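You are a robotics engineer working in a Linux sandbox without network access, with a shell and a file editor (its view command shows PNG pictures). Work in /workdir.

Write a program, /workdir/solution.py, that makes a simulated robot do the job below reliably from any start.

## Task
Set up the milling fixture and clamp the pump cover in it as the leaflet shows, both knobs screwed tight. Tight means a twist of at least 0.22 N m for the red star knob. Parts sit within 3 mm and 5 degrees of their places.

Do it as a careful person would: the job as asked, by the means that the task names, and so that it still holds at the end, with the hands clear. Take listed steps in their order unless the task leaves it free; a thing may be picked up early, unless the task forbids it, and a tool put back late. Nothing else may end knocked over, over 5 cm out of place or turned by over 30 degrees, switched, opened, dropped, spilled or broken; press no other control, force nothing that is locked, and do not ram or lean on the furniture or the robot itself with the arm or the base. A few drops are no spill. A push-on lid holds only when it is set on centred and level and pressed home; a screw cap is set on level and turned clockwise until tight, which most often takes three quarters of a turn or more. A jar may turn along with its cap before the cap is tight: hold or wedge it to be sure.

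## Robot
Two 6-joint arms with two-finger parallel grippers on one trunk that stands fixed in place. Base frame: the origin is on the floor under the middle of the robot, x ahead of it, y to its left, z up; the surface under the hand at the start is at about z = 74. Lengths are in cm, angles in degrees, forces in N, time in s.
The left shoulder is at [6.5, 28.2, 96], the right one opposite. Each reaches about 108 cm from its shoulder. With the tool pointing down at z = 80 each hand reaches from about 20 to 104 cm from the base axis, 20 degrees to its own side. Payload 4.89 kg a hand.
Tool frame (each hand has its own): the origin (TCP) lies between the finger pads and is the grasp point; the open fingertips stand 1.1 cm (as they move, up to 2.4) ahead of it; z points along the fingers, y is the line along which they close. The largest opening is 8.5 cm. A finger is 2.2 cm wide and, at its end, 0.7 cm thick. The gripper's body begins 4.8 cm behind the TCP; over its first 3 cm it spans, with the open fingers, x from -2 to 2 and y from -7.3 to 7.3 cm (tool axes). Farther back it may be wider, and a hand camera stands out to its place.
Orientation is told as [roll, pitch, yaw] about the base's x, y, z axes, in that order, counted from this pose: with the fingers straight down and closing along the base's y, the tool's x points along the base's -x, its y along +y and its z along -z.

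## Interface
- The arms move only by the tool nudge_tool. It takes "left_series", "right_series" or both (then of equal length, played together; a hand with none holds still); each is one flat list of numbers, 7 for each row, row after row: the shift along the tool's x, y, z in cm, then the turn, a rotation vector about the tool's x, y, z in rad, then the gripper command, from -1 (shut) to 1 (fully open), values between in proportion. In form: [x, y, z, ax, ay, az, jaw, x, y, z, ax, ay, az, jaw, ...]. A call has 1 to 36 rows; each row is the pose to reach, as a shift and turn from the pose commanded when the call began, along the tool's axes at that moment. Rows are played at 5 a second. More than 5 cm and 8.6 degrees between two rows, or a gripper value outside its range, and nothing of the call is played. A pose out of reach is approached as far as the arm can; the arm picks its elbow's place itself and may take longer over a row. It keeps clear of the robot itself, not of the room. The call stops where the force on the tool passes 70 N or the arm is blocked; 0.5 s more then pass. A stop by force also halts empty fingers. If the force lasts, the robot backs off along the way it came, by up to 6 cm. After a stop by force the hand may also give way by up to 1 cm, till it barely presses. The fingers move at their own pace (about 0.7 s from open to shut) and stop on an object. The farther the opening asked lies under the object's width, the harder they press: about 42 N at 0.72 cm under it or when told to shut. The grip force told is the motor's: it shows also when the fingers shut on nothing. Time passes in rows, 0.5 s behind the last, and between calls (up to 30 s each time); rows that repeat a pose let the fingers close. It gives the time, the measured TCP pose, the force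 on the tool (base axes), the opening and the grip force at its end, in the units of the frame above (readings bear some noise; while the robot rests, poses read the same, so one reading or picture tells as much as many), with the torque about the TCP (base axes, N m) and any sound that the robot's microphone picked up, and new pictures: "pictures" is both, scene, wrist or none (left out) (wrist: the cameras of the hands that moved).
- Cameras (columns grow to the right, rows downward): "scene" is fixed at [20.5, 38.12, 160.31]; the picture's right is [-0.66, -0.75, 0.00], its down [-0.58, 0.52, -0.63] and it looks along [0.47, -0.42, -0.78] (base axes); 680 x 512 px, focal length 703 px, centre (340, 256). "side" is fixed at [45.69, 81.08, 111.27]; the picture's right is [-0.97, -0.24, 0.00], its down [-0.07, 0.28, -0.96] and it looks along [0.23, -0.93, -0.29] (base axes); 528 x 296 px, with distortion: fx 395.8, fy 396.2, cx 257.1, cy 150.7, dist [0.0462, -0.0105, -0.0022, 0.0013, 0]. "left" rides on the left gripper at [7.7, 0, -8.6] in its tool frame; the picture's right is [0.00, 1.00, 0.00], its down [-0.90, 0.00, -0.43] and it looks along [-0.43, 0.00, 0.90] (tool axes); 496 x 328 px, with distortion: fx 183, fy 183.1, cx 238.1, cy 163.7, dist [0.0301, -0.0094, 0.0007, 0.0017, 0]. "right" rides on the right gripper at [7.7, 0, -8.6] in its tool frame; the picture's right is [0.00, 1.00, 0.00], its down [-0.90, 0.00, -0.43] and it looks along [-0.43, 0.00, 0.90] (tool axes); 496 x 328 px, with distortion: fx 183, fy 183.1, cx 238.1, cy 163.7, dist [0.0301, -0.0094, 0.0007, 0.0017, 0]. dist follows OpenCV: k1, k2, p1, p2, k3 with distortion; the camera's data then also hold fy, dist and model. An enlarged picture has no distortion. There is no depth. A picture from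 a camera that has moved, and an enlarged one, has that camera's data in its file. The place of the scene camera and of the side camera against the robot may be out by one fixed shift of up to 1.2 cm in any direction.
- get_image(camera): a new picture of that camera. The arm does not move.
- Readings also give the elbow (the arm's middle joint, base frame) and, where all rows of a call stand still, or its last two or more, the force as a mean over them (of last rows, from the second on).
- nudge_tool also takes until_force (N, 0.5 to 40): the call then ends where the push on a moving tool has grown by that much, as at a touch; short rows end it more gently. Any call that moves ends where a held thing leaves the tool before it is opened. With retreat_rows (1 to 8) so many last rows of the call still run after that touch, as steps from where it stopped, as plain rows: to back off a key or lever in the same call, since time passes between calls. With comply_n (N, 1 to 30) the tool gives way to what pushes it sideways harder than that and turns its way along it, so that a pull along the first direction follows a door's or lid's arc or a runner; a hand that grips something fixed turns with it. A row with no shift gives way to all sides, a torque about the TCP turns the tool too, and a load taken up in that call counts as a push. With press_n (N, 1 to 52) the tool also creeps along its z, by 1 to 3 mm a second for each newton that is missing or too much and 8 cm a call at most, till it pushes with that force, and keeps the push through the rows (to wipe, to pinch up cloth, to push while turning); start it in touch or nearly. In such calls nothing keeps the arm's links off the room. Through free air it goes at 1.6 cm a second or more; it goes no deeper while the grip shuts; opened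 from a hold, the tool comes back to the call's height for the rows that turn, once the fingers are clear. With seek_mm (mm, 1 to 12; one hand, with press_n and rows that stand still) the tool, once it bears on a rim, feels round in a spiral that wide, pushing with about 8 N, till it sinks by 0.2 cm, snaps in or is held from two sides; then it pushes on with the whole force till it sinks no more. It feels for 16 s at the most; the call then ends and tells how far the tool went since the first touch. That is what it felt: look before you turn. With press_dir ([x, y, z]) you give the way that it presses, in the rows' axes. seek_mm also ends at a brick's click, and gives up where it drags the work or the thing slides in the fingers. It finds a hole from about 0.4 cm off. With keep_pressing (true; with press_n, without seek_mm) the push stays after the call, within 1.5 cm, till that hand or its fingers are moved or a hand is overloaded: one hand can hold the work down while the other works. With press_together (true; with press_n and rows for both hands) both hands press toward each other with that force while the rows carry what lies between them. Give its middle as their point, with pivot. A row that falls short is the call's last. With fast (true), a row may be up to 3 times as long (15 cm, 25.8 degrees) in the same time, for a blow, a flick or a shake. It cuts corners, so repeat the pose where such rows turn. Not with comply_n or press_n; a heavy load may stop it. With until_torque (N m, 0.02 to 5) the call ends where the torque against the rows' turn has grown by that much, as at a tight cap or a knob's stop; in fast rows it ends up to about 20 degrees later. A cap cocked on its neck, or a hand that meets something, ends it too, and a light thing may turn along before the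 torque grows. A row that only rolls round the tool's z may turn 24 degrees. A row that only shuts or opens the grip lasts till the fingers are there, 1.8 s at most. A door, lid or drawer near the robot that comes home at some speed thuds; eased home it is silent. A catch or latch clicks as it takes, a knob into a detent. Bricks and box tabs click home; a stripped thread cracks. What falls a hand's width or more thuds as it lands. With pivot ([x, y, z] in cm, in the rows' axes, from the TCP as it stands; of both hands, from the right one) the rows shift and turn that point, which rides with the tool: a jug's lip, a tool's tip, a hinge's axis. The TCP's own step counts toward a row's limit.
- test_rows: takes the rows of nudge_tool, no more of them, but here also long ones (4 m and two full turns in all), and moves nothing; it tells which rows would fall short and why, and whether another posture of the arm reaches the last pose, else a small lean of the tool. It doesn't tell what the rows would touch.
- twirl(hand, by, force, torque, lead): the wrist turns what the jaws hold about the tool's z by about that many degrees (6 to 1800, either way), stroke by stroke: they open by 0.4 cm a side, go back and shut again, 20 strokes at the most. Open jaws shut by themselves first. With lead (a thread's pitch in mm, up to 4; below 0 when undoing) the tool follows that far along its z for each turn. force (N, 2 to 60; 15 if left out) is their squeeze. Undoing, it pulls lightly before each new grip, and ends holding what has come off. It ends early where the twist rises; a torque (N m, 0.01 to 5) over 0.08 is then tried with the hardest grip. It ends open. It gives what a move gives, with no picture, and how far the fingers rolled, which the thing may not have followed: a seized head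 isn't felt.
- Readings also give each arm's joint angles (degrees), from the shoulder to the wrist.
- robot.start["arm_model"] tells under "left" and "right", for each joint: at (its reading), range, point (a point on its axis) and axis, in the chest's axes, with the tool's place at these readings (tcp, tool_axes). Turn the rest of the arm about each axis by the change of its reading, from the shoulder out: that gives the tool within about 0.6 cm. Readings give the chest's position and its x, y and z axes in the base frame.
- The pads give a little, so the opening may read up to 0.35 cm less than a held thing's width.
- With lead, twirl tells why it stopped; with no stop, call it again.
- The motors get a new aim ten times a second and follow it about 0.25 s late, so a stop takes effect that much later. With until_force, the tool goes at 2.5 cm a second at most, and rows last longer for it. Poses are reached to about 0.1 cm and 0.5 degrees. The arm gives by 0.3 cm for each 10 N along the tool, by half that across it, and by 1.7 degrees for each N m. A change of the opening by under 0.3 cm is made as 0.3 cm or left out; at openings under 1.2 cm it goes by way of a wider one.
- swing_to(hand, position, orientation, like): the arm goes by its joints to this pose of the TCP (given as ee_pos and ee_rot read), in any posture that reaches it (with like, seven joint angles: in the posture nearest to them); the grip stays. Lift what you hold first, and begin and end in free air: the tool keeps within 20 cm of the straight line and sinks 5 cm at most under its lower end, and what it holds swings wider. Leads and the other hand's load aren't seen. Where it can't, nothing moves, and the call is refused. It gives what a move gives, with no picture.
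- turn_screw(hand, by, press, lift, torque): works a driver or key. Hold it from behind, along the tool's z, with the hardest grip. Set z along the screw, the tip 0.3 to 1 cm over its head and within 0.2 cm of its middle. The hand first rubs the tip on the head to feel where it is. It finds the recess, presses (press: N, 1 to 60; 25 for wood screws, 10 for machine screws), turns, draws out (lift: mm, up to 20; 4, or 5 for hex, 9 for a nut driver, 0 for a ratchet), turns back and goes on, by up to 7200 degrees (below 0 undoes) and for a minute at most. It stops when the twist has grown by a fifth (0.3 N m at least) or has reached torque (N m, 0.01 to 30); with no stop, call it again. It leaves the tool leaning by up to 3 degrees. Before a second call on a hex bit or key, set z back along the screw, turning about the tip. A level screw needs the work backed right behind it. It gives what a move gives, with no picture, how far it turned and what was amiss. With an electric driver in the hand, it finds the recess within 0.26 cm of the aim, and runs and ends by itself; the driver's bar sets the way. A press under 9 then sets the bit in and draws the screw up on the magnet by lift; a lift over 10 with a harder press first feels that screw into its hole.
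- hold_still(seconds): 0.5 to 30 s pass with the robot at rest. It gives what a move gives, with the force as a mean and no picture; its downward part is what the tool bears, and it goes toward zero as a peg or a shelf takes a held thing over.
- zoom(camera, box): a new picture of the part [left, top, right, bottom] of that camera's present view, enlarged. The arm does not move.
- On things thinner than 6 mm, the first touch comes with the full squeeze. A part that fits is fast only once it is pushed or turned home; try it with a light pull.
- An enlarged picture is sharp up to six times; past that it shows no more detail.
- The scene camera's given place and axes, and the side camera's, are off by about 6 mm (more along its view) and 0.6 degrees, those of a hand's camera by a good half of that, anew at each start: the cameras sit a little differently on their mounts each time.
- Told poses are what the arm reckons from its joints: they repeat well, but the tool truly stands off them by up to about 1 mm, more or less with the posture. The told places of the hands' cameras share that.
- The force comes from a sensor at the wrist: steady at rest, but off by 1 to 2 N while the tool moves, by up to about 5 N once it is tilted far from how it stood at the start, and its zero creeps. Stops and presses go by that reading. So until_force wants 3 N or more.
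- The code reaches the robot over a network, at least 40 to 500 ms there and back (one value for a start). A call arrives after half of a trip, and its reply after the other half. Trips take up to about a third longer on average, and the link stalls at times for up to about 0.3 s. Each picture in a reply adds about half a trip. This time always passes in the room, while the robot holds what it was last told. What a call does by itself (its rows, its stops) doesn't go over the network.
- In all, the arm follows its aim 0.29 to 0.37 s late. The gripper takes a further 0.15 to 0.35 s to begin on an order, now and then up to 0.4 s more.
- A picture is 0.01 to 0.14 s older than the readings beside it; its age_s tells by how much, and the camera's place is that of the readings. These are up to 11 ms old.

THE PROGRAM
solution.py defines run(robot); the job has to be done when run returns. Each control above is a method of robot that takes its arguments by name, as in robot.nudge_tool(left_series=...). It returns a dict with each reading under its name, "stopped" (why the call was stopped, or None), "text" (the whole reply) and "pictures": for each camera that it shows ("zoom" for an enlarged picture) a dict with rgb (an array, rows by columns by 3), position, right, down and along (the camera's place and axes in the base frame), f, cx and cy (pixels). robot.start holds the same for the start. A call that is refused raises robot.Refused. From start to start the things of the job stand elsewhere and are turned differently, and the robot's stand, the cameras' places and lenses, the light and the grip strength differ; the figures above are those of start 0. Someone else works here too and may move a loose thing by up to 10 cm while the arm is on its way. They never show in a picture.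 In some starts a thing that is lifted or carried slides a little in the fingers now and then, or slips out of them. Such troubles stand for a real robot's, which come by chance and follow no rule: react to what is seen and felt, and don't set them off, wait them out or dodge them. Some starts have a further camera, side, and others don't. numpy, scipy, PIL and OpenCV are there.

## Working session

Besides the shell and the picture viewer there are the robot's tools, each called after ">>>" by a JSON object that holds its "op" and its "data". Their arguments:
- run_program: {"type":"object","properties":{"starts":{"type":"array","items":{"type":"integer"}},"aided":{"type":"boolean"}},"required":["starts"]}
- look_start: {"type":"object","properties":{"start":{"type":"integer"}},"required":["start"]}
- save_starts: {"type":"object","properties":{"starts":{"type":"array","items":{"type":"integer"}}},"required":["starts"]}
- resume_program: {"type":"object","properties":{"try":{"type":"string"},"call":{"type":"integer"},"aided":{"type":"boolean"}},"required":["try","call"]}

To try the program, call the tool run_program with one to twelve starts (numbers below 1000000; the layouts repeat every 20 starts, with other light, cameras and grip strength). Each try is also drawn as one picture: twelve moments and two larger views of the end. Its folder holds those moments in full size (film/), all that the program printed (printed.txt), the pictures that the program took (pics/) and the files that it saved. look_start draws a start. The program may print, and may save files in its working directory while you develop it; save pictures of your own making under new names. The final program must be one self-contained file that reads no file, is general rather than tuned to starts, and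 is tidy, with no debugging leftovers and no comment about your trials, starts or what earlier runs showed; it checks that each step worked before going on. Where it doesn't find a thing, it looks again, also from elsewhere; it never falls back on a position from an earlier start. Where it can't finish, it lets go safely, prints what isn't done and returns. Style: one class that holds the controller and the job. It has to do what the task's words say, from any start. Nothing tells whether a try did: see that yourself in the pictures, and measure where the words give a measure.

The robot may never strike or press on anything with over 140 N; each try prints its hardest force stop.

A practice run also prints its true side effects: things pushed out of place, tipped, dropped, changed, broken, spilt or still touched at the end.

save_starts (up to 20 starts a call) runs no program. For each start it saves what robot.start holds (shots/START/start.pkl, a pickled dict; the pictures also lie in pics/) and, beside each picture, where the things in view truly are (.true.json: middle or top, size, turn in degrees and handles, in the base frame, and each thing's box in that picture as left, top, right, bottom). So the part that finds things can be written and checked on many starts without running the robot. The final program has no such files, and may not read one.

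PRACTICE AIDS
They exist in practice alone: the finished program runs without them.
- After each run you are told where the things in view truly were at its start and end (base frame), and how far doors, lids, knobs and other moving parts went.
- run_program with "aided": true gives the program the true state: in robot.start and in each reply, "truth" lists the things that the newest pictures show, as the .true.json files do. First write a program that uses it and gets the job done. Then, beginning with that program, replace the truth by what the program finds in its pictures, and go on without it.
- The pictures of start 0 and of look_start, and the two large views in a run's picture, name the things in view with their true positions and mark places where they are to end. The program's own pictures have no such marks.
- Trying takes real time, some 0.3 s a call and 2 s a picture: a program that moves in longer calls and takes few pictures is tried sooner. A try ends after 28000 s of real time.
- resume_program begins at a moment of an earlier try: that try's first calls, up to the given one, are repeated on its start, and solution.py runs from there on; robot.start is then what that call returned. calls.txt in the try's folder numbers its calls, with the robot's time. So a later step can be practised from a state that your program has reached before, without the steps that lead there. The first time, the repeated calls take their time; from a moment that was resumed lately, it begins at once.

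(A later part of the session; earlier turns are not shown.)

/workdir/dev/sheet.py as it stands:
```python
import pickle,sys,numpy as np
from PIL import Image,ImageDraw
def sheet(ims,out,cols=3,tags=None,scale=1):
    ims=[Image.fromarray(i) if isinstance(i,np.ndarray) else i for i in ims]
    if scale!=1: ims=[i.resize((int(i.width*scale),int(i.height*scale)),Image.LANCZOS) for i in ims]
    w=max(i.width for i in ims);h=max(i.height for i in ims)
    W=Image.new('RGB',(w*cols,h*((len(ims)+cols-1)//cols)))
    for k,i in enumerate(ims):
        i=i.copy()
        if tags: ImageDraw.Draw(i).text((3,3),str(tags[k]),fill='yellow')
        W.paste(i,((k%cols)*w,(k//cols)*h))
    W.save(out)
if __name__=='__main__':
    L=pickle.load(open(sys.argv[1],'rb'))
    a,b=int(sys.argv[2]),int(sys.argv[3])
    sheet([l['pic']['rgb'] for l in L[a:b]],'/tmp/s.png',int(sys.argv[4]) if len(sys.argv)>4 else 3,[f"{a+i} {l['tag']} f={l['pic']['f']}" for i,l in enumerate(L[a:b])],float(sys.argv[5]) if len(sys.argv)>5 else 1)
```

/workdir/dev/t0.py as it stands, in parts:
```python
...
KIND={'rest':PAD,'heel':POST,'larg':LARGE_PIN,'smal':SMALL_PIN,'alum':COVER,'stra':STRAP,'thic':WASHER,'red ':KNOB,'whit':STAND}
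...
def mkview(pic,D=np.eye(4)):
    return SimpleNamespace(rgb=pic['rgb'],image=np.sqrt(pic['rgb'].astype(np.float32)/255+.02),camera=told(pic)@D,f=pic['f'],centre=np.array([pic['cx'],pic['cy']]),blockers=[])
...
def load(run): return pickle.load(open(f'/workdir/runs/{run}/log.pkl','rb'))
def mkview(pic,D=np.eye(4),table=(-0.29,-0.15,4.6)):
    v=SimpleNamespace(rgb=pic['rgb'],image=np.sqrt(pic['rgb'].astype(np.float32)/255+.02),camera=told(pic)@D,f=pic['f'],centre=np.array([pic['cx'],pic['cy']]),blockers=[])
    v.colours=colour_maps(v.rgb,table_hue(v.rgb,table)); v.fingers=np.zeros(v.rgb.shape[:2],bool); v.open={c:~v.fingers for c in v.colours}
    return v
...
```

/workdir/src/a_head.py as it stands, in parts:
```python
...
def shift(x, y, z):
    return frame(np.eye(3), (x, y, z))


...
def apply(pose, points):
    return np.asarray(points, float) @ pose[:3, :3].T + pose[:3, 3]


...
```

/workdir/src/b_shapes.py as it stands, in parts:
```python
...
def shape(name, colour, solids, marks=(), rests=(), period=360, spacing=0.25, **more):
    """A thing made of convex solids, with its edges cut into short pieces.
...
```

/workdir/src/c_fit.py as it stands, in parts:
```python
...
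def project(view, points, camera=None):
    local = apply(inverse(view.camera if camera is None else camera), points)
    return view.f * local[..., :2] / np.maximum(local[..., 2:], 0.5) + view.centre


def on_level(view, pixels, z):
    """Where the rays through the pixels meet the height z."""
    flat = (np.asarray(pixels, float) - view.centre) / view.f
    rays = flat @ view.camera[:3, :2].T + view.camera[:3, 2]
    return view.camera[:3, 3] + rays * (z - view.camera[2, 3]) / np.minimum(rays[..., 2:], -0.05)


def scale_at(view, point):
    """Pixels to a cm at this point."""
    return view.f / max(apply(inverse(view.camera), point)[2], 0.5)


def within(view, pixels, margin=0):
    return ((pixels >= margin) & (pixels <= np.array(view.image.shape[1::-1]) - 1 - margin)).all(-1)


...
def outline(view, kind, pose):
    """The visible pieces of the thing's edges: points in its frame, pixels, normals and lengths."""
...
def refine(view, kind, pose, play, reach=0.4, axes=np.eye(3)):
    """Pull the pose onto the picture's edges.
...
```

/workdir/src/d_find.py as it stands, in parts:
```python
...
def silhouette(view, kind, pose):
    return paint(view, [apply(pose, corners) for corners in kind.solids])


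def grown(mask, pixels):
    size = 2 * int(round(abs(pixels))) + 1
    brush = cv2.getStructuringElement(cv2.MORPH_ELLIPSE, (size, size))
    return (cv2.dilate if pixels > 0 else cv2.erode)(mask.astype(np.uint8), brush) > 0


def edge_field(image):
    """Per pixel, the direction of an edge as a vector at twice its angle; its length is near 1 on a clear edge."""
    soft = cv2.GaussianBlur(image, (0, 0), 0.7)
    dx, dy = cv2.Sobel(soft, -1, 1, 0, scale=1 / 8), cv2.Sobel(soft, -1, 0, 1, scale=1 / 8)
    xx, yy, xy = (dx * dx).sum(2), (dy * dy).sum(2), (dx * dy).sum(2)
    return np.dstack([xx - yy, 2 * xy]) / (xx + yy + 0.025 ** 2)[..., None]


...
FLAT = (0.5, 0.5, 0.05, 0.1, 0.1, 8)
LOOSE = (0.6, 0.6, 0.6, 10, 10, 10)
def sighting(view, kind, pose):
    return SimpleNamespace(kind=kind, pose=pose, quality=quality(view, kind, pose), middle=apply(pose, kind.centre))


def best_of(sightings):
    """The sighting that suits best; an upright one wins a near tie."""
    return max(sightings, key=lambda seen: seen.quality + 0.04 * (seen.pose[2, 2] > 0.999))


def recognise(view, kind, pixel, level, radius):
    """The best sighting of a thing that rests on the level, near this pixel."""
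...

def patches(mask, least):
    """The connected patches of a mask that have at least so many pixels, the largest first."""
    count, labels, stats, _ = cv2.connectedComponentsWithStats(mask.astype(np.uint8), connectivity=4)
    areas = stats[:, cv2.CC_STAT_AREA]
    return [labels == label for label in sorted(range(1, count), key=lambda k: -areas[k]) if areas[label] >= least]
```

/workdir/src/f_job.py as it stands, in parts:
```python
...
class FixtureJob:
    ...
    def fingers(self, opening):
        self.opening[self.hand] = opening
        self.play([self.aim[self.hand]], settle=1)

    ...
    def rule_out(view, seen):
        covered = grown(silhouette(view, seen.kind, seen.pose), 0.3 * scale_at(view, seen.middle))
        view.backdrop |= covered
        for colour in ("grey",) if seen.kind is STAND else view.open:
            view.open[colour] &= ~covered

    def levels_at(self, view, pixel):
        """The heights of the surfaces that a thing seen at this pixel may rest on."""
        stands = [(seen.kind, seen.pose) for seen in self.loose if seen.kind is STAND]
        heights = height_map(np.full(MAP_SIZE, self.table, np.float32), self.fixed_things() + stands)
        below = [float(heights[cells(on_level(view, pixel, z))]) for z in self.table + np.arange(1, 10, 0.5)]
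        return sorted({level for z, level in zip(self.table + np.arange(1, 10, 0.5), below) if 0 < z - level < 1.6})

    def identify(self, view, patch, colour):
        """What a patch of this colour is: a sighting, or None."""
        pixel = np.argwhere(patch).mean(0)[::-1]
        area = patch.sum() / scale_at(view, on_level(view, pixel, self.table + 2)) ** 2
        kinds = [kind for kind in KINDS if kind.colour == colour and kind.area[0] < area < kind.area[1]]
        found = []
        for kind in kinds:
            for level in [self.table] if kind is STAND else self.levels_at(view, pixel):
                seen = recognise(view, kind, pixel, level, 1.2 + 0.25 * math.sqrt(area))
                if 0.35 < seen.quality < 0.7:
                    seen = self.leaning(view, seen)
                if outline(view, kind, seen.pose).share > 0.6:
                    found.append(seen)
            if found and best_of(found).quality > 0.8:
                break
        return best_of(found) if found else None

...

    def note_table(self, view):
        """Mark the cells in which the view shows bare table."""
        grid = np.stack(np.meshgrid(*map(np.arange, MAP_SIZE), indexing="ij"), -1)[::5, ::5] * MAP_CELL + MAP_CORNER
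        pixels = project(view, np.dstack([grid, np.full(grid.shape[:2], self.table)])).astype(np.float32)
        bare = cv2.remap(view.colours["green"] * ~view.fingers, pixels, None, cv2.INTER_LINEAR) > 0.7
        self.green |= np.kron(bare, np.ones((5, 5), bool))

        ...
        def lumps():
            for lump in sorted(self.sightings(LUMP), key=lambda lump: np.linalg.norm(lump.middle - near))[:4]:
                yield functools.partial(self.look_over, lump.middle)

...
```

```bash
cd /workdir; sed -n 420,700p src/f_job.py; cat dev/t0.py; cat /tmp/s1.py
```

```text
        for hold, cost in turning_holds(kind, seen.pose) if tilt > 10 else ():
            for rank, goal in enumerate((0, 90, 180)):
                if goal < tilt + 46 and laid_down(kind, hold, goal) is not None:
                    choices.append((hold, cost + 2 + rank + 2 * (0 < goal > tilt - 45), goal))
                    break
        for hold, cost, goal in choices:
            tool = seen.pose @ inverse(hold)
            gap = clearance(room, arm_points(self.hand, tool, kind.width + 1))
            if gap and wrist_turn(self.hand, tool) < 155 and lean_of(tool) < STEEPEST + 1:
                cost += 0.3 / gap * (1 + lean_of(tool) / 30) + wrist_turn(self.hand, tool) / 300 + lean_of(tool) / 100
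                found.append((cost, SimpleNamespace(hold=hold, tool=tool, goal=goal)))
        return [grip for _, grip in sorted(found, key=lambda pair: pair[0])]

    def choose_grip(self, seen):
        room, tried = self.room(without=seen), []
        for grip in self.grips(seen, room):
            if len(tried) < 12 and all(np.abs(grip.tool - tool)[:3, :3].max() > 0.2 for tool in tried):
                tried.append(grip.tool)
                if self.reaches(shift(0, 0, 8) @ grip.tool, grip.tool):
                    return grip
        return None

    def take(self, seen):
        """Grip a loose part; returns the grip."""
        kind, grip = seen.kind, self.choose_grip(seen)
        if grip is None:
            self.use(next(hand for hand in HANDS if hand != self.hand))
            grip = self.choose_grip(seen)
        if grip is None:
            raise RuntimeError(f"the hands cannot get at the {kind.name}")
        self.opening[self.hand] = kind.width + 1
        lowest = apply(grip.tool, gripper_points(kind.width))[:, 2].min()
        self.travel(shift(0, 0, apply(seen.pose, kind.corners)[:, 2].max() + 1.5 - lowest) @ grip.tool)
        view = self.look(seen.middle, 2 * kind.radius + 2)
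        now = self.leaning(view, sighting(view, kind, refine(view, kind, seen.pose, FLAT, 0.5)))
        if now.quality < 0.55 or np.linalg.norm(now.middle - seen.middle) > 0.8:
            raise RuntimeError(f"the {kind.name} is not as it was seen before")
        tool = now.pose @ inverse(grip.hold)
        tool[2, 3] = max(tool[2, 3], grip.tool[2, 3])
        if np.abs(tool - grip.tool)[:3, :3].max() > 0.3:
            raise RuntimeError(f"the {kind.name} lies otherwise than it seemed")
        over = shift(0, 0, self.aim[self.hand][2, 3] - 0.5 - tool[2, 3]) @ tool
        way = line_of(self.hand, self.aim[self.hand], over, 0.4) + line_of(self.hand, over, tool, 0.45)
        if self.play(way, settle=1, until_force=7) and self.tool()[2, 3] > tool[2, 3] + 0.25:
            raise RuntimeError(f"the fingers met something on their way to the {kind.name}")
        self.fingers(0)
        if abs(self.reading("gripper_width") - kind.width + 0.05) > 0.4:
            raise RuntimeError(f"the fingers did not get hold of the {kind.name}")
        self.held = kind
        self.loose = [other for other in self.loose if other is not seen]
        grip.hold = inverse(self.tool()) @ now.pose
        return grip

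    def feel_hold(self, hold):
        """Where the part sits in the fingers now, by a picture; it may have slid."""
        kind = self.held
        view = self.look(apply(self.tool() @ hold, kind.centre), 2 * kind.radius + 2.2)
        found = []
        for sunk in (0, 0.3, 0.6, 0.9, 1.2):
            pose = refine(view, kind, shift(0, 0, -sunk) @ view.tool @ hold, (0.15, 0.06, 0.3, 0.3, 2, 1), 0.25,
                          view.tool[:3, :3])
            found.append((support(view, kind, pose) - 0.02 * sunk, pose))
        fit, pose = max(found, key=lambda pair: pair[0])
        if fit < 0.5:
            raise RuntimeError(f"the {kind.name} sits badly in the fingers")
        return inverse(view.tool) @ pose

    # ------------------------------------------------------------ setting a part down on the table

    def free_spot(self, laid, room):
        """The nearest pose like this one, on bare table, that the arm can get to with room to spare."""
        here, opening = self.tool()[:3, 3], self.held.width + 1
        inland = grown(grown(self.green[::5, ::5], 4), -12)
        crowded = widened(room[GAPS[-1]], self.held.radius + 1.5)
        spots = [np.array([x, y, self.table]) for x in range(30, 96, 3) for y in range(-48, 49, 3)]
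        spots = [spot for spot in spots if inland[tuple(np.array(cells(spot)) // 5)]
                 and crowded[cells(spot)] < self.table + 0.1 and spot[1] * HANDS[self.hand] > -10]
        tests = 0
        for spot in sorted(spots, key=lambda spot: np.linalg.norm(spot - here)):
            for yaw in (0, 45, -45, 90, -90, 135, -135):
                tool = shift(*spot) @ turn("z", bearing(self.hand, spot) + yaw) @ laid
                if tests < 20 and clearance(room, arm_points(self.hand, tool, opening)) == GAPS[-1]:
                    tests += 1
                    if self.reaches(shift(0, 0, 8) @ tool, tool):
                        return tool
        raise RuntimeError(f"there is no free place for the {self.held.name}")

    def set_down(self, hold, tilt):
        """Put the held part on the table with this tilt, to take it anew."""
        kind = self.held
        laid = laid_down(kind, hold, tilt)
        if laid is None:
            raise RuntimeError(f"the {kind.name} cannot be set down from this grip")
        tool = self.free_spot(laid, self.room())
        self.travel(shift(0, 0, 2) @ tool, hold)
        hold = self.feel_hold(hold)
        again = laid_down(kind, hold, tilt)
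        tool = tool if again is None else tool @ inverse(laid) @ again
        self.move(shift(0, 0, 0.8) @ tool, 0.5, settle=1)
        self.move(shift(0, 0, -0.1) @ tool, 0.1, settle=0, until_force=3.5)
        self.note_loose(kind, self.tool() @ hold)
        self.let_go()

    def note_loose(self, kind, pose):
        self.last_seen = apply(pose, kind.centre)
        self.loose.append(SimpleNamespace(kind=kind, pose=pose, quality=0.7, middle=self.last_seen))

    def let_go(self):
        kind, self.held = self.held, None
        self.fingers(kind.width + 1)
        self.rise(kind.height + 1.5)

    # ------------------------------------------------------------ fitting a part

    def tool_at(self, todo, hold, yaw):
        """The tool's pose that has the held part on its seat; a round part is turned to suit the tool's yaw."""
        tool = self.plate @ todo.seat @ inverse(hold)
        if todo.kind.period < 360:
            tool = self.plate @ todo.seat @ turn("z", yaw - yaw_of(tool @ DOWN)) @ inverse(hold)
        return tool

    def height_over_seat(self, todo, hold):
        return (self.tool() @ hold)[2, 3] - (self.plate @ todo.seat)[2, 3]

    def bring(self, todo, hold):
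        """Carry the part to just over its place and line it up; returns its hold and the tool's pose when seated."""
        along, now = yaw_of(self.plate), tool_angles(self.hand, self.tool())[2]
        middle = bearing(self.hand, (self.plate @ todo.seat)[:3, 3])
        yaws = [middle + wrap(along + flip - middle) for flip in (0, 180)]
        yaw = max(yaws) if todo.kind is KNOB else min(yaws, key=lambda yaw: abs(yaw - now))
        above = shift(0, 0, todo.lead_in + 0.8)
        self.travel(shift(0, 0, 1.2) @ above @ self.tool_at(todo, hold, yaw), hold)
        hold = self.feel_hold(hold)
        tool = self.tool_at(todo, hold, yaw)
        self.move(above @ tool, 0.6)
        return hold, tool

    def insert(self, todo, hold):
        """Lower the part onto its seat, feeling for the way in if it catches."""
        for _ in range(3):
            hold, tool = self.bring(todo, hold)
            self.move(shift(0, 0, -0.12) @ tool, 0.2, settle=0, until_force=6)
            for help_in in ({}, {"press_n": 13}, {"press_n": 13, "seek_mm": 3}):
                if help_in:
                    self.play([self.aim[self.hand]], settle=6, **help_in)
                if self.height_over_seat(todo, hold) > 0.25:
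                    hold = self.feel_hold(hold)
                if self.height_over_seat(todo, hold) <= 0.25:
                    return
            self.rise(2)
        raise RuntimeError(f"the {todo.name} does not go in")

    def seated(self, todo):
        """Whether a picture from where the hand is shows the part on its seat."""
        kind, seat = todo.kind, self.plate @ todo.seat
        view = self.look(apply(seat, kind.centre), 2 * kind.radius + 3)
        pose = max((refine(view, kind, seat @ turn("z", spin), (0.15, 0.15, 0.15, 1, 1, 5), 0.25)
                    for spin in (range(0, 72, 12) if kind is KNOB else (0,))), key=lambda p: support(view, kind, p))
        off = inverse(seat) @ pose
        return (support(view, kind, pose) > 0.5 and np.abs(off[:3, 3]).max() < 0.3 and tilt_of(off) < 4
                and (kind.period < 360 or abs(yaw_of(off)) < 4))

    def screw_on(self, todo, hold):
        """Set the knob on its stud and turn it, stroke by stroke, till it is tight."""
        hold, tool = self.bring(todo, hold)
        self.move(shift(0, 0, 0.5) @ tool, 0.15, settle=0, until_force=4)
        start, axis = self.aim[self.hand], (self.aim[self.hand] @ hold)[:3, 3]
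        self.play([twisted(start, np.radians([0, 0, 0, 0, 0, -angle]), axis) for angle in range(8, 217, 8)],
                  settle=0, press_n=6)
        before = self.reading("wrist_force")[2]
        self.rise(0.5, 0.1, settle=0, until_force=12)
        if self.reading("wrist_force")[2] > before - 10:
            raise RuntimeError(f"the thread of the {todo.name} did not take")
        self.held = None
        height = tool[2, 3] + 0.65
        for _ in range(14):
            self.fingers(KNOB.width + 1.2)
            middle, yaw = bearing(self.hand, axis), tool_angles(self.hand, self.tool())[2]
            yaw += 36 * math.floor((middle + 165 - yaw) / 36)
            self.roll_to(yaw, (*(self.plate @ todo.seat)[:2, 3], height))
            self.fingers(KNOB.width - 0.35)
            if self.roll(288, until_torque=0.12):
                break
            height -= self.PITCH * 0.8
        else:
            raise RuntimeError(f"the {todo.name} does not come down")
        self.tighten(todo)

    def roll_to(self, yaw, position):
        now = tool_angles(self.hand, self.aim[self.hand])[2]
        self.roll(now - yaw, 0)
        self.move(tool_pose(position, (0, 0, yaw)), settle=0)

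    def roll(self, by, lead=PITCH, stride=23.5, **stops):
        """Turn the tool about its z, clockwise from above, following the thread."""
        angles = np.linspace(0, by, max(math.ceil(abs(by) / stride), 1) + 1)[1:]
        return self.play([self.aim[self.hand] @ turn("z", angle) @ shift(0, 0, lead * angle / 360) for angle in angles],
                         settle=0, **stops)

    def tighten(self, todo):
        for _ in range(4):
            self.fingers(KNOB.width + 1.2)
            middle, yaw = bearing(self.hand, self.tool()[:3, 3]), tool_angles(self.hand, self.tool())[2]
            self.roll(-36 * max(math.ceil((middle - yaw) / 36), 0), 0)
            idle = self.reading("ft_torque")[2]
            self.fingers(0)
            for _ in range(25):
                self.roll(5)
                if self.reading("ft_torque")[2] - idle > self.TIGHT:
                    self.held = KNOB
                    return
        raise RuntimeError(f"the {todo.name} does not get tight")

    # ------------------------------------------------------------ the job

    def attempt(self, todo):
        """One try at a step; tells whether the part is fitted, or has only been stood up."""
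        grip = self.take(self.locate(todo))
        if grip.goal is not None:
            self.set_down(grip.hold, grip.goal)
            return False
        (self.screw_on if todo.kind is KNOB else self.insert)(todo, grip.hold)
        self.let_go()
        self.last_seen = (self.plate @ todo.seat)[:3, 3]
        if not self.seated(todo):
            raise RuntimeError(f"the {todo.name} is not on its seat")
        return True

    def recover(self):
        """After a try that went wrong: empty the hand and draw it back."""
        if self.held:
            self.last_seen = self.tool()[:3, 3]
            if self.reading("gripper_width") > self.held.width - 0.6:
                raise NotImplementedError
            self.held = None
        self.fingers(min(float(self.reading("gripper_width")) + 1.5, 8.5))
        self.rise(max(self.table + 16 - self.tool()[2, 3], 0))

    def run(self):
        self.find_fixture()
        self.last_seen = self.plate[:3, 3]
        self.survey()
        for todo in LEAFLET:
            for _ in range(self.TRIES):
                try:
                    if self.attempt(todo):
                        break
                except RuntimeError as trouble:
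                    print(f"Trying again: {trouble}.")
                    self.recover()
            else:
                print("Not done:", ", ".join(later.name for later in LEAFLET[len(self.fitted):]))
                break
            self.fitted.append(todo)
        self.park()


def run(robot):
    FixtureJob(robot).run()
import sys,pickle,glob,time,json
sys.path.insert(0,'/workdir/dev')
from sheet import sheet
for f in sorted(glob.glob('/workdir/src/[a-e]_*.py')): exec(compile(open(f).read(),f,'exec'))
np.set_printoptions(precision=3,suppress=True,linewidth=160)
KIND={'rest':PAD,'heel':POST,'larg':LARGE_PIN,'smal':SMALL_PIN,'alum':COVER,'stra':STRAP,'thic':WASHER,'red ':KNOB,'whit':STAND}
def told(pic): return frame(np.stack([pic['right'],pic['down'],pic['along']],1),pic['position'])
def mkview(pic,D=np.eye(4)):
    return SimpleNamespace(rgb=pic['rgb'],image=np.sqrt(pic['rgb'].astype(np.float32)/255+.02),camera=told(pic)@D,f=pic['f'],centre=np.array([pic['cx'],pic['cy']]),blockers=[])
def draw(view,items,k=1):
    im=cv2.resize(view.rgb,None,fx=k,fy=k,interpolation=cv2.INTER_CUBIC).copy()
    for kind,pose,*c in items:
        for p in outline(view,kind,pose).pixels: cv2.circle(im,tuple(int(v) for v in ((p+.5)*k-.5)*16),10,c[0] if c else (255,0,255),-1,cv2.LINE_AA,4)
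    return im
def tpose(t):
    k=KIND[t['name'][:4]]
    return k,shift(*t['centre'])@turn('z',t['yaw']+(90 if k is KNOB else 0))@shift(*-k.centre)
def load(run): return pickle.load(open(f'/workdir/runs/{run}/log.pkl','rb'))
def mkview(pic,D=np.eye(4),table=(-0.29,-0.15,4.6)):
    v=SimpleNamespace(rgb=pic['rgb'],image=np.sqrt(pic['rgb'].astype(np.float32)/255+.02),camera=told(pic)@D,f=pic['f'],centre=np.array([pic['cx'],pic['cy']]),blockers=[])
    v.colours=colour_maps(v.rgb,table_hue(v.rgb,table)); v.fingers=np.zeros(v.rgb.shape[:2],bool); v.open={c:~v.fingers for c in v.colours}
    return v
def tool_of(last,h): return frame(Rotation.from_euler('xyz',last[h+'_ee_rot'],degrees=True).as_matrix()@np.diag([-1.,1,-1]),last[h+'_ee_pos'])
def addfingers(v,tool,w):
    S=[apply(tool,box_corners(b)) for b in finger_boxes(w)]
    v.blockers=[ConvexHull(c).equations for c in S]; v.fingers=grown(paint(v,S),0.1*v.f/11); v.open={c:~v.fingers for c in v.colours}
exec(open('/workdir/dev/t0.py').read())
exec(compile(open('/workdir/src/f_job.py').read(),'f_job','exec'))
CAL=pickle.load(open('/tmp/cal.pkl','rb'))
ims=[]
for run in sorted(glob.glob('/workdir/runs/009*')):
    run=run.split('/')[-1]; L=load(run); n=int(run.split('start')[1])
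    J=FixtureJob(SimpleNamespace(start=pickle.load(open(f'/workdir/shots/{n}/start.pkl','rb'))))
    truth={}
    for l in L:
        for t in l['truth'] or []: truth[t['name'],tuple(t['centre'])]=t
    ov=[]
    for l in L[:2]:
        J.hand=l['cam']; J.state=l['last']; v=J.view_of(l['pic']); ov.append(v); p=stripe_in(v,77.4); print(run,None if p is None else (p[:3,3].round(2),round(yaw_of(p),1)),CAL[run,l['cam']][1][:3,3])
    for h in HANDS: J.mount_error[h],J.plates[h]=CAL[run,h]
    for v in ov: J.note_table(v)
    t0=time.time()
    for l in L:
        if l['tag']!='survey': continue
        J.hand=l['cam']; J.state=l['last']; v=J.view_of(l['pic']); J.note_table(v); J.scan(v)
    J.map_ground(); print('  time',round(time.time()-t0,1))
    used=set()
    for t in truth.values():
        k=KIND.get(t['name'][:4])
        if not k: continue
        c=[s for s in J.loose if s.kind is k and np.linalg.norm(s.middle-t['centre'])<1]
        if not c: print('  MISSING',t['name'],t['centre'])
        elif abs(tilt_of(c[0].pose)-t['tilt'])>10 or c[0].quality<.68 or (k.period==360 and abs(wrap(yaw_of(c[0].pose)-t['yaw']))>5): print('  weak',t['name'],t['tilt'],round(tilt_of(c[0].pose)),t['yaw'],round(yaw_of(c[0].pose)),round(c[0].quality,2))
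        used|={id(s) for s in c[:1]}
    for s in J.loose:
        if id(s) not in used: print('  EXTRA',s.kind.name,s.middle.round(1),round(s.quality,2))
    H=J.room()[.15]; im=cv2.applyColorMap(np.clip((H-74)*14,0,255).astype(np.uint8),cv2.COLORMAP_TURBO)[...,::-1].copy(); im[J.green&(H<74.1)]=(40,90,50); ims.append(im[::-1,::-1])
sheet(ims,'/tmp/s.png',3,None,.55)
```

View /workdir/start0/pics/000_scene.png

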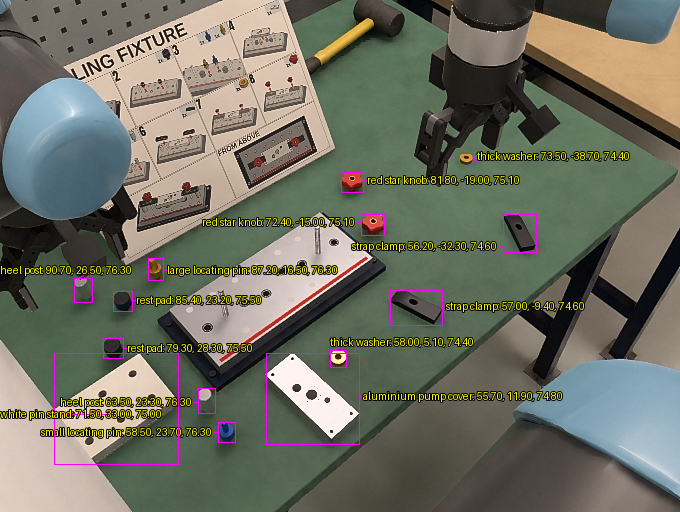

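```bash
cd /workdir; time python3 /tmp/s1.py; cat dev/sheet.py; ls runs | tr '\n' ' '; python3 - <<'E'
exec(open('/workdir/dev/t0.py').read())
L=load('009_start10')
print([(l['tag'],l['cam'],l['pic']['rgb'].shape) for l in L])
E
```

```text
009_start10 (array([62.13, -0.08, 77.4 ]), -90.0) [62.543  0.02  77.4  ]
009_start10 (array([62.08, -0.01, 77.4 ]), -89.7) [62.481 -0.087 77.4  ]
  time 14.5
  MISSING thick washer [53.0, -46.3, 74.4]
  EXTRA heel post [80.8 -6.4 74.3] 0.6
  EXTRA unknown thing [ 52.8 -45.8  76. ] 0
  EXTRA unknown thing [ 81.4 -40.5  76. ] 0
009_start12 (array([62.41, -4.58, 77.4 ]), -90.1) [62.481 -4.985 77.4  ]
009_start12 (array([62.37, -5.64, 77.4 ]), -89.7) [62.383 -4.934 77.4  ]
  time 16.0
  EXTRA unknown thing [ 63.4 -28.6  76. ] 0
009_start16 (array([ 52.1 , -10.06,  77.4 ]), -89.9) [ 52.551 -10.056  77.4  ]
009_start16 (array([ 52.3, -10.2,  77.4]), -90.2) [ 52.406 -10.085  77.4  ]
  time 10.4
  MISSING rest pad [36.3, 10.3, 75.5]
  weak heel post 0 0 144.0 0 0.67
  EXTRA heel post [36.4 10.3 76.7] 0.61
009_start3 (array([57.77,  0.43, 77.4 ]), -89.7) [57.552  0.036 77.4  ]
009_start3 (array([57.15,  0.41, 77.4 ]), -89.8) [57.496 -0.092 77.4  ]
  time 12.4
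  MISSING rest pad [41.8, 8.3, 75.5]
  EXTRA heel post [41.9  8.4 76.3] 0.6
  EXTRA unknown thing [ 50.4 -38.8  76. ] 0
009_start7 (array([62.49, -9.36, 77.4 ]), -89.4) [62.514 -9.856 77.4  ]
009_start7 (array([ 62.37, -10.8 ,  77.4 ]), -89.8) [62.593 -9.963 77.4  ]
  time 12.5
  weak heel post 0 0 176.0 0 0.62
  EXTRA unknown thing [57.4 21.5 76. ] 0
  EXTRA unknown thing [57.5 24.2 76. ] 0
  EXTRA unknown thing [62.2 25.6 76. ] 0
009_start9 (array([52.12, -4.59, 77.4 ]), -90.3) [52.497 -4.955 77.4  ]
009_start9 (array([52.76, -4.95, 77.4 ]), -90.0) [52.488 -4.995 77.4  ]
  time 14.5
  weak heel post 0 0 170.0 0 0.6
import pickle,sys,numpy as np
from PIL import Image,ImageDraw
def sheet(ims,out,cols=3,tags=None,scale=1):
    ims=[Image.fromarray(i) if isinstance(i,np.ndarray) else i for i in ims]
    if scale!=1: ims=[i.resize((int(i.width*scale),int(i.height*scale)),Image.LANCZOS) for i in ims]
    w=max(i.width for i in ims);h=max(i.height for i in ims)
    W=Image.new('RGB',(w*cols,h*((len(ims)+cols-1)//cols)))
    for k,i in enumerate(ims):
        i=i.copy()
        if tags: ImageDraw.Draw(i).text((3,3),str(tags[k]),fill='yellow')
        W.paste(i,((k%cols)*w,(k//cols)*h))
    W.save(out)
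if __name__=='__main__':
    L=pickle.load(open(sys.argv[1],'rb'))
    a,b=int(sys.argv[2]),int(sys.argv[3])
    sheet([l['pic']['rgb'] for l in L[a:b]],'/tmp/s.png',int(sys.argv[4]) if len(sys.argv)>4 else 3,[f"{a+i} {l['tag']} f={l['pic']['f']}" for i,l in enumerate(L[a:b])],float(sys.argv[5]) if len(sys.argv)>5 else 1)
002_start0 003_start0 004_start0 005_start0 006_start0 007_start0 008_start0 009_start10 009_start12 009_start16 009_start3 009_start7 009_start9 010_start1 010_start11 010_start13 010_start14 010_start15 010_start2 010_start4 010_start5 010_start6 010_start8 [('over', 'left', (324, 496, 3)), ('over', 'right', (324, 496, 3)), ('survey', 'left', (324, 496, 3)), ('survey', 'left', (324, 496, 3)), ('survey', 'left', (324, 496, 3)), ('survey', 'left', (324, 496, 3)), ('cal', 'left', (324, 496, 3)), ('cal', 'left', (324, 496, 3)), ('cal', 'left', (324, 496, 3)), ('cal', 'left', (324, 496, 3)), ('cal', 'left', (324, 496, 3)), ('survey', 'right', (324, 496, 3)), ('survey', 'right', (324, 496, 3)), ('survey', 'right', (324, 496, 3)), ('survey', 'right', (324, 496, 3)), ('cal', 'right', (324, 496, 3)), ('cal', 'right', (324, 496, 3)), ('cal', 'right', (324, 496, 3)), ('cal', 'right', (324, 496, 3)), ('cal', 'right', (324, 496, 3)), ('hover rest pad', 'left', (324, 496, 3)), ('close rest pad', 'left', (324, 496, 3)), ('hover heel post', 'left', (324, 496, 3)), ('close heel post', 'left', (324, 496, 3)), ('hover rest pad', 'left', (324, 496, 3)), ('close rest pad', 'left', (324, 496, 3)), ('hover heel post', 'left', (324, 496, 3)), ('close heel post', 'left', (324, 496, 3)), ('hover large locating pin', 'left', (324, 496, 3)), ('close large locating pin', 'left', (324, 496, 3)), ('hover white pin stand', 'left', (324, 496, 3)), ('hover small locating pin', 'right',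 (324, 496, 3)), ('close small locating pin', 'right', (324, 496, 3)), ('hover aluminium pump cover', 'right', (324, 496, 3)), ('close aluminium pump cover', 'right', (324, 496, 3)), ('hover strap clamp', 'right', (324, 496, 3)), ('close strap clamp', 'right', (324, 496, 3)), ('hover thick washer', 'right', (324, 496, 3)), ('close thick washer', 'right', (324, 496, 3)), ('hover strap clamp', 'right', (324, 496, 3)), ('close strap clamp', 'right', (324, 496, 3)), ('hover thick washer', 'right', (324, 496, 3)), ('close thick washer', 'right', (324, 496, 3)), ('hover red star knob', 'right', (324, 496, 3)), ('close red star knob', 'right', (324, 496, 3)), ('hover red star knob', 'right', (324, 496, 3)), ('close red star knob', 'right', (324, 496, 3))]
real	1m28.078s
user	1m28.523s
sys	0m0.744s
```

```bash
cd /workdir; cat > /tmp/v1.py <<'E'
exec(open('/workdir/dev/t0.py').read())
CAL=pickle.load(open('/tmp/cal.pkl','rb'))
cases=[('009_start10',(53,-46.3,74.4)),('009_start10',(80.8,-6.4,74.3)),('009_start10',(81.4,-40.5,75)),('009_start12',(63.4,-28.6,75)),('009_start16',(36.3,10.3,75.5)),('009_start3',(41.8,8.3,75.5)),('009_start3',(50.4,-38.8,75)),('009_start7',(58.4,23,76))]
ims=[];tags=[]
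for run,p in cases:
    L=load(run); n=0
    for l in L:
        if l['tag']!='survey': continue
        v=mkview(l['pic'],CAL[run,l['cam']][0]); px=project(v,p)
        if not within(v,px,15) or n>=2: continue
        n+=1
        def cut(a): return cv2.warpAffine(a,np.c_[np.eye(2)*2.5,110-2.5*px],(220,220),flags=cv2.INTER_CUBIC)
        c=v.colours
        lab=np.dstack([c['red']+c['yellow']+c['grey'],c['yellow']+c['grey']+.5*c['green'],c['blue']+c['grey']])*255
        lab=lab+np.dstack([c['black']*120,c['black']*0,c['black']*120])
        ims.append(np.r_[cut(v.rgb),cut(lab.clip(0,255).astype(np.uint8))]); tags.append(f'{run[4:]} {p[:2]}')
sheet(ims,'/tmp/s.png',7,tags)
E
python3 /tmp/v1.py
```

```text
(no output)
```

View /tmp/s.png

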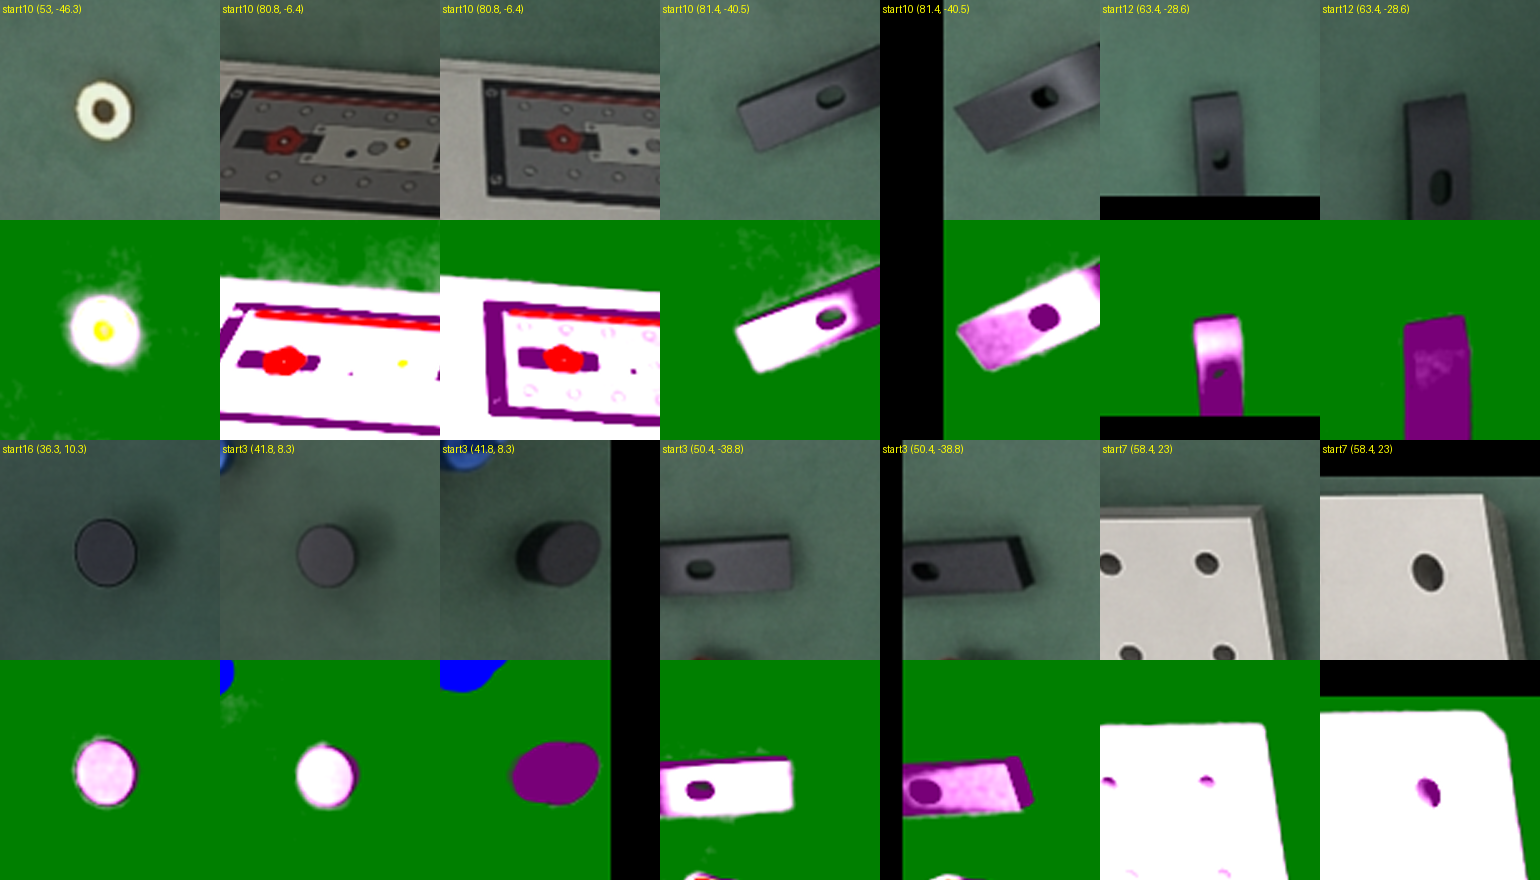

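```bash
cd /workdir; df -h . | tail -1; ls runs/010_start1 runs/010_start1/pics | head -30; cat runs/010_start1/pics/$(ls runs/010_start1/pics | grep json | sed -n 8p); head -20 runs/010_start1/calls.txt
python3 - <<'E'
exec(open('/workdir/dev/t0.py').read())
CAL=pickle.load(open('/tmp/cal.pkl','rb'))
for run in sorted(glob.glob('/workdir/runs/009*')):
    run=run.split('/')[-1]; L=load(run)
    for l in L:
        if not (l['tag']=='survey' or l['tag'].startswith('hover')): continue
        v=mkview(l['pic'],CAL[run,l['cam']][0])
        for t in l['truth'] or []:
            k=KIND.get(t['name'][:4])
            if k in (WASHER,POST,COVER):
                p=np.array(t['centre'])+((0.85,0,0.39) if k is WASHER else (0,0,2.28) if k is POST else (1.5,1.5,.8))
                px=project(v,p)
                if within(v,px,5):
                    c=v.rgb[int(px[1]+.5),int(px[0]+.5)]
                    if c.max()>235: print(run[4:],k.name,c,end=' | ')
    print()
E
```

```text
/dev/vda        252G  2.1G   80G   3% /
runs/010_start1:
calls.txt
events.txt
film
film.png
log.pkl
pics
printed.txt
solution.py

runs/010_start1/pics:
000_left.json
000_left.png
000_right.json
000_right.png
000_scene.json
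000_scene.png
000_side.json
000_side.png
005_zoom.json
005_zoom.png
007_zoom.json
007_zoom.png
011_zoom.json
011_zoom.png
014_zoom.json
014_zoom.png
016_zoom.json
016_zoom.png
024_zoom.json
{"position": [59.22, -0.05, 101.22], "right": [0.0016, 1.0, 0.0048], "down": [0.9999, -0.0016, 0.0111], "along": [0.0111, 0.0048, -0.9999], "f": 329.1, "cx": 249.8, "cy": 121.1, "age_s": 0.02}1 1.9 s nudge_tool
2 4.6 s nudge_tool
3 8.4 s nudge_tool
4 8.8 s zoom
5 12.7 s nudge_tool
6 13.1 s zoom
7 16.9 s nudge_tool
8 20.8 s nudge_tool
9 21.1 s zoom
10 25.1 s nudge_tool
11 25.4 s zoom
12 28.2 s nudge_tool
13 28.6 s zoom
14 30.6 s nudge_tool
15 33.4 s nudge_tool
16 36.0 s nudge_tool
17 37.7 s nudge_tool
18 40.0 s nudge_tool
19 40.3 s zoom
20 44.3 s nudge_tool
start10 heel post [237 238 239] | start10 heel post [249 253 255] | start10 washer [229 238 220] | start10 pump cover [241 250 252] | start10 washer [243 208  95] | start10 heel post [254 255 255] | start10 washer [237 218 110] | 
start12 heel post [254 252 241] | start12 heel post [242 233 227] | start12 washer [253 232 118] | start12 pump cover [255 255 254] | start12 washer [236 192  79] | start12 washer [255 231 109] | start12 pump cover [251 241 233] | start12 washer [246 223 111] | start12 washer [251 223 107] | 
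start16 washer [237 219 128] | start16 washer [242 223 122] | 
start3 washer [255 224 103] | start3 pump cover [255 255 255] | start3 heel post [255 253 252] | 
start7 washer [247 232 138] | start7 washer [249 247 165] | start7 heel post [247 246 245] | 
start9 washer [254 255 147] | start9 washer [255 241  99] | start9 washer [255 255 122] | start9 pump cover [254 254 253] | start9 washer [251 210  98] | start9 washer [254 218  85] | start9 heel post [234 235 238] | start9 pump cover [251 247 246] | start9 washer [254 255 159] | start9 washer [255 254 107] | start9 washer [255 255 158] | start9 washer [254 207  78] | start9 washer [255 246 103] | start9 washer [255 255 125] | 
```

```bash
cd /workdir; python3 - <<'E'
import re
p='src/f_job.py'; s=open(p).read()
def sub(a,b,n=1):
    global s
    assert s.count(a)>=1,a
    s=s.replace(a,b) if n==0 else s.replace(a,b,n)
def between(a,b,new):
    global s
    i=s.index(a); j=s.index(b,i)
    s=s[:i]+new+s[j:]
between('    def identify(','    def note_table(','''    def identify(self, view, patch):
        """What a patch of the picture is: a sighting, or None. In a glare the washer looks white."""
        pixel = np.argwhere(patch).mean(0)[::-1]
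        area = patch.sum() / scale_at(view, on_level(view, pixel, self.table + 2)) ** 2
        shown = {colour for colour, layer in view.colours.items() if layer[patch].mean() > 0.25}
        found = []
        for kind in KINDS:
            if kind.area[0] < area < kind.area[1] and (kind.colour in shown or kind is WASHER and "grey" in shown):
                for level in [self.table] if kind is STAND else self.levels_at(view, pixel):
                    seen = self.leaning(view, recognise(view, kind, pixel, level, 1.2 + 0.25 * math.sqrt(area)))
                    if outline(view, kind, seen.pose).share > 0.6:
                        found.append(seen)
            if found and best_of(found).quality > 0.8:
                break
        return best_of(found) if found else None

    def leaning(self, view, seen):
        """The same thing with its tilt and height set free, if that suits clearly better."""
        if not 0.35 < seen.quality < 0.75:
            return seen
        pose = refine(view, seen.kind, refine(view, seen.kind, seen.pose, LOOSE, 0.5), LOOSE, 0.2)
        free = sighting(view, seen.kind, pose)
        sunk = apply(pose, seen.kind.corners)[:, 2].min() < self.table - 0.5
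        return free if free.quality > seen.quality + 0.06 and not sunk else seen

    def scan(self, view):
        """Bring the list of loose things up to date with what the view shows."""
        known, doubtful = [], []
        for seen in self.loose:
            if outline(view, seen.kind, seen.pose).share < 0.85:
                (doubtful if seen.kind is LUMP else known).append(seen)
            elif seen.kind is not LUMP:
                again = sighting(view, seen.kind, refine(view, seen.kind, seen.pose, FLAT))
                if again.quality > 0.68:
                    known.append(again)
                elif view.colours["green"][silhouette(view, seen.kind, seen.pose)].mean() < 0.8:
                    doubtful.append(seen)
        for seen in known:
            self.rule_out(view, seen)
        self.loose = known
        for seen in sorted(doubtful + self.new_things(view), key=lambda seen: -seen.quality):
            if all(np.linalg.norm((apply(other.pose, other.kind.points) - seen.middle)[:, :2], axis=1).min() > 1.3
                   for other in self.loose):
                self.loose.append(seen)

    def new_things(self, view):
        """Add the things that explain the view's coloured patches to the list; returns the patches left, as lumps."""
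        scale = scale_at(view, on_level(view, np.array(view.fingers.shape[::-1]) / 2, self.table))
        border = grown(view.fingers, 2)
        border[[0, -1]] = border[:, [0, -1]] = True
        smooth = np.linalg.norm(edge_field(view.image), axis=2) < 0.5
        whole = np.ones_like(smooth)
        tried, left = [], []
        for colours, mask, least in ((["grey"], whole, 20), (["red"], whole, 0.7), (["blue"], whole, 0.7),
                                     (["yellow"], whole, 0.7), (["grey", "black"], whole, 0.7),
                                     (["black"], whole, 0.7), (["grey"], whole, 0.7), (["grey"], smooth, 0.7)):
            while True:
                shown = mask & np.any([(view.colours[c] > 0.5) & view.open[c] for c in colours], axis=0)
                patch = largest_patch(grown(grown(shown, -0.15 * scale), 0.15 * scale))
                if patch.sum() < least * scale ** 2:
                    break
                around = grown(patch, 0.6 * scale) & ~grown(patch, 0.2 * scale)
                on_table = ((view.colours["green"] > 0.5) | view.backdrop)[around].mean() > 0.3
                fresh = all((patch & other).sum() < 0.8 * (patch | other).sum() for other in tried)
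                tried.append(patch)
                seen = self.identify(view, patch) if fresh and on_table and not border[patch].any() else None
                if seen and seen.quality > 0.58:
                    self.loose.append(seen)
                    self.rule_out(view, seen)
                    if silhouette(view, seen.kind, seen.pose)[patch].mean() > 0.1:
                        continue
                elif seen and seen.kind.radius < 5:
                    left.append((shift(*seen.middle[:2], self.table), around))
                mask = mask & ~patch
        return [SimpleNamespace(kind=LUMP, pose=pose, quality=0, middle=apply(pose, LUMP.centre))
                for pose, around in left if not view.backdrop[around].any()]

''')
open(p,'w').write(s)
p='src/d_find.py'; s=open(p).read()
i=s.index('def patches(')
s=s[:i]+'''def largest_patch(mask):
    count, labels, stats, _ = cv2.connectedComponentsWithStats(mask.astype(np.uint8), connectivity=4)
    return labels == 1 + np.argmax(stats[1:, cv2.CC_STAT_AREA]) if count > 1 else mask

'''
open(p,'w').write(s)
E
time python3 /tmp/s1.py | grep -v array
```

```text
  time 29.7
  weak thick washer 0 14 -27.0 1 0.66
  EXTRA unknown thing [79. -7. 76.] 0
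  time 26.2
  time 15.8
  weak heel post 0 0 144.0 0 0.67
  time 18.6
  time 15.9
  weak heel post 0 0 176.0 0 0.62
  time 23.1
  weak heel post 0 0 170.0 0 0.6
real	2m15.648s
user	2m16.250s
sys	0m0.887s
```

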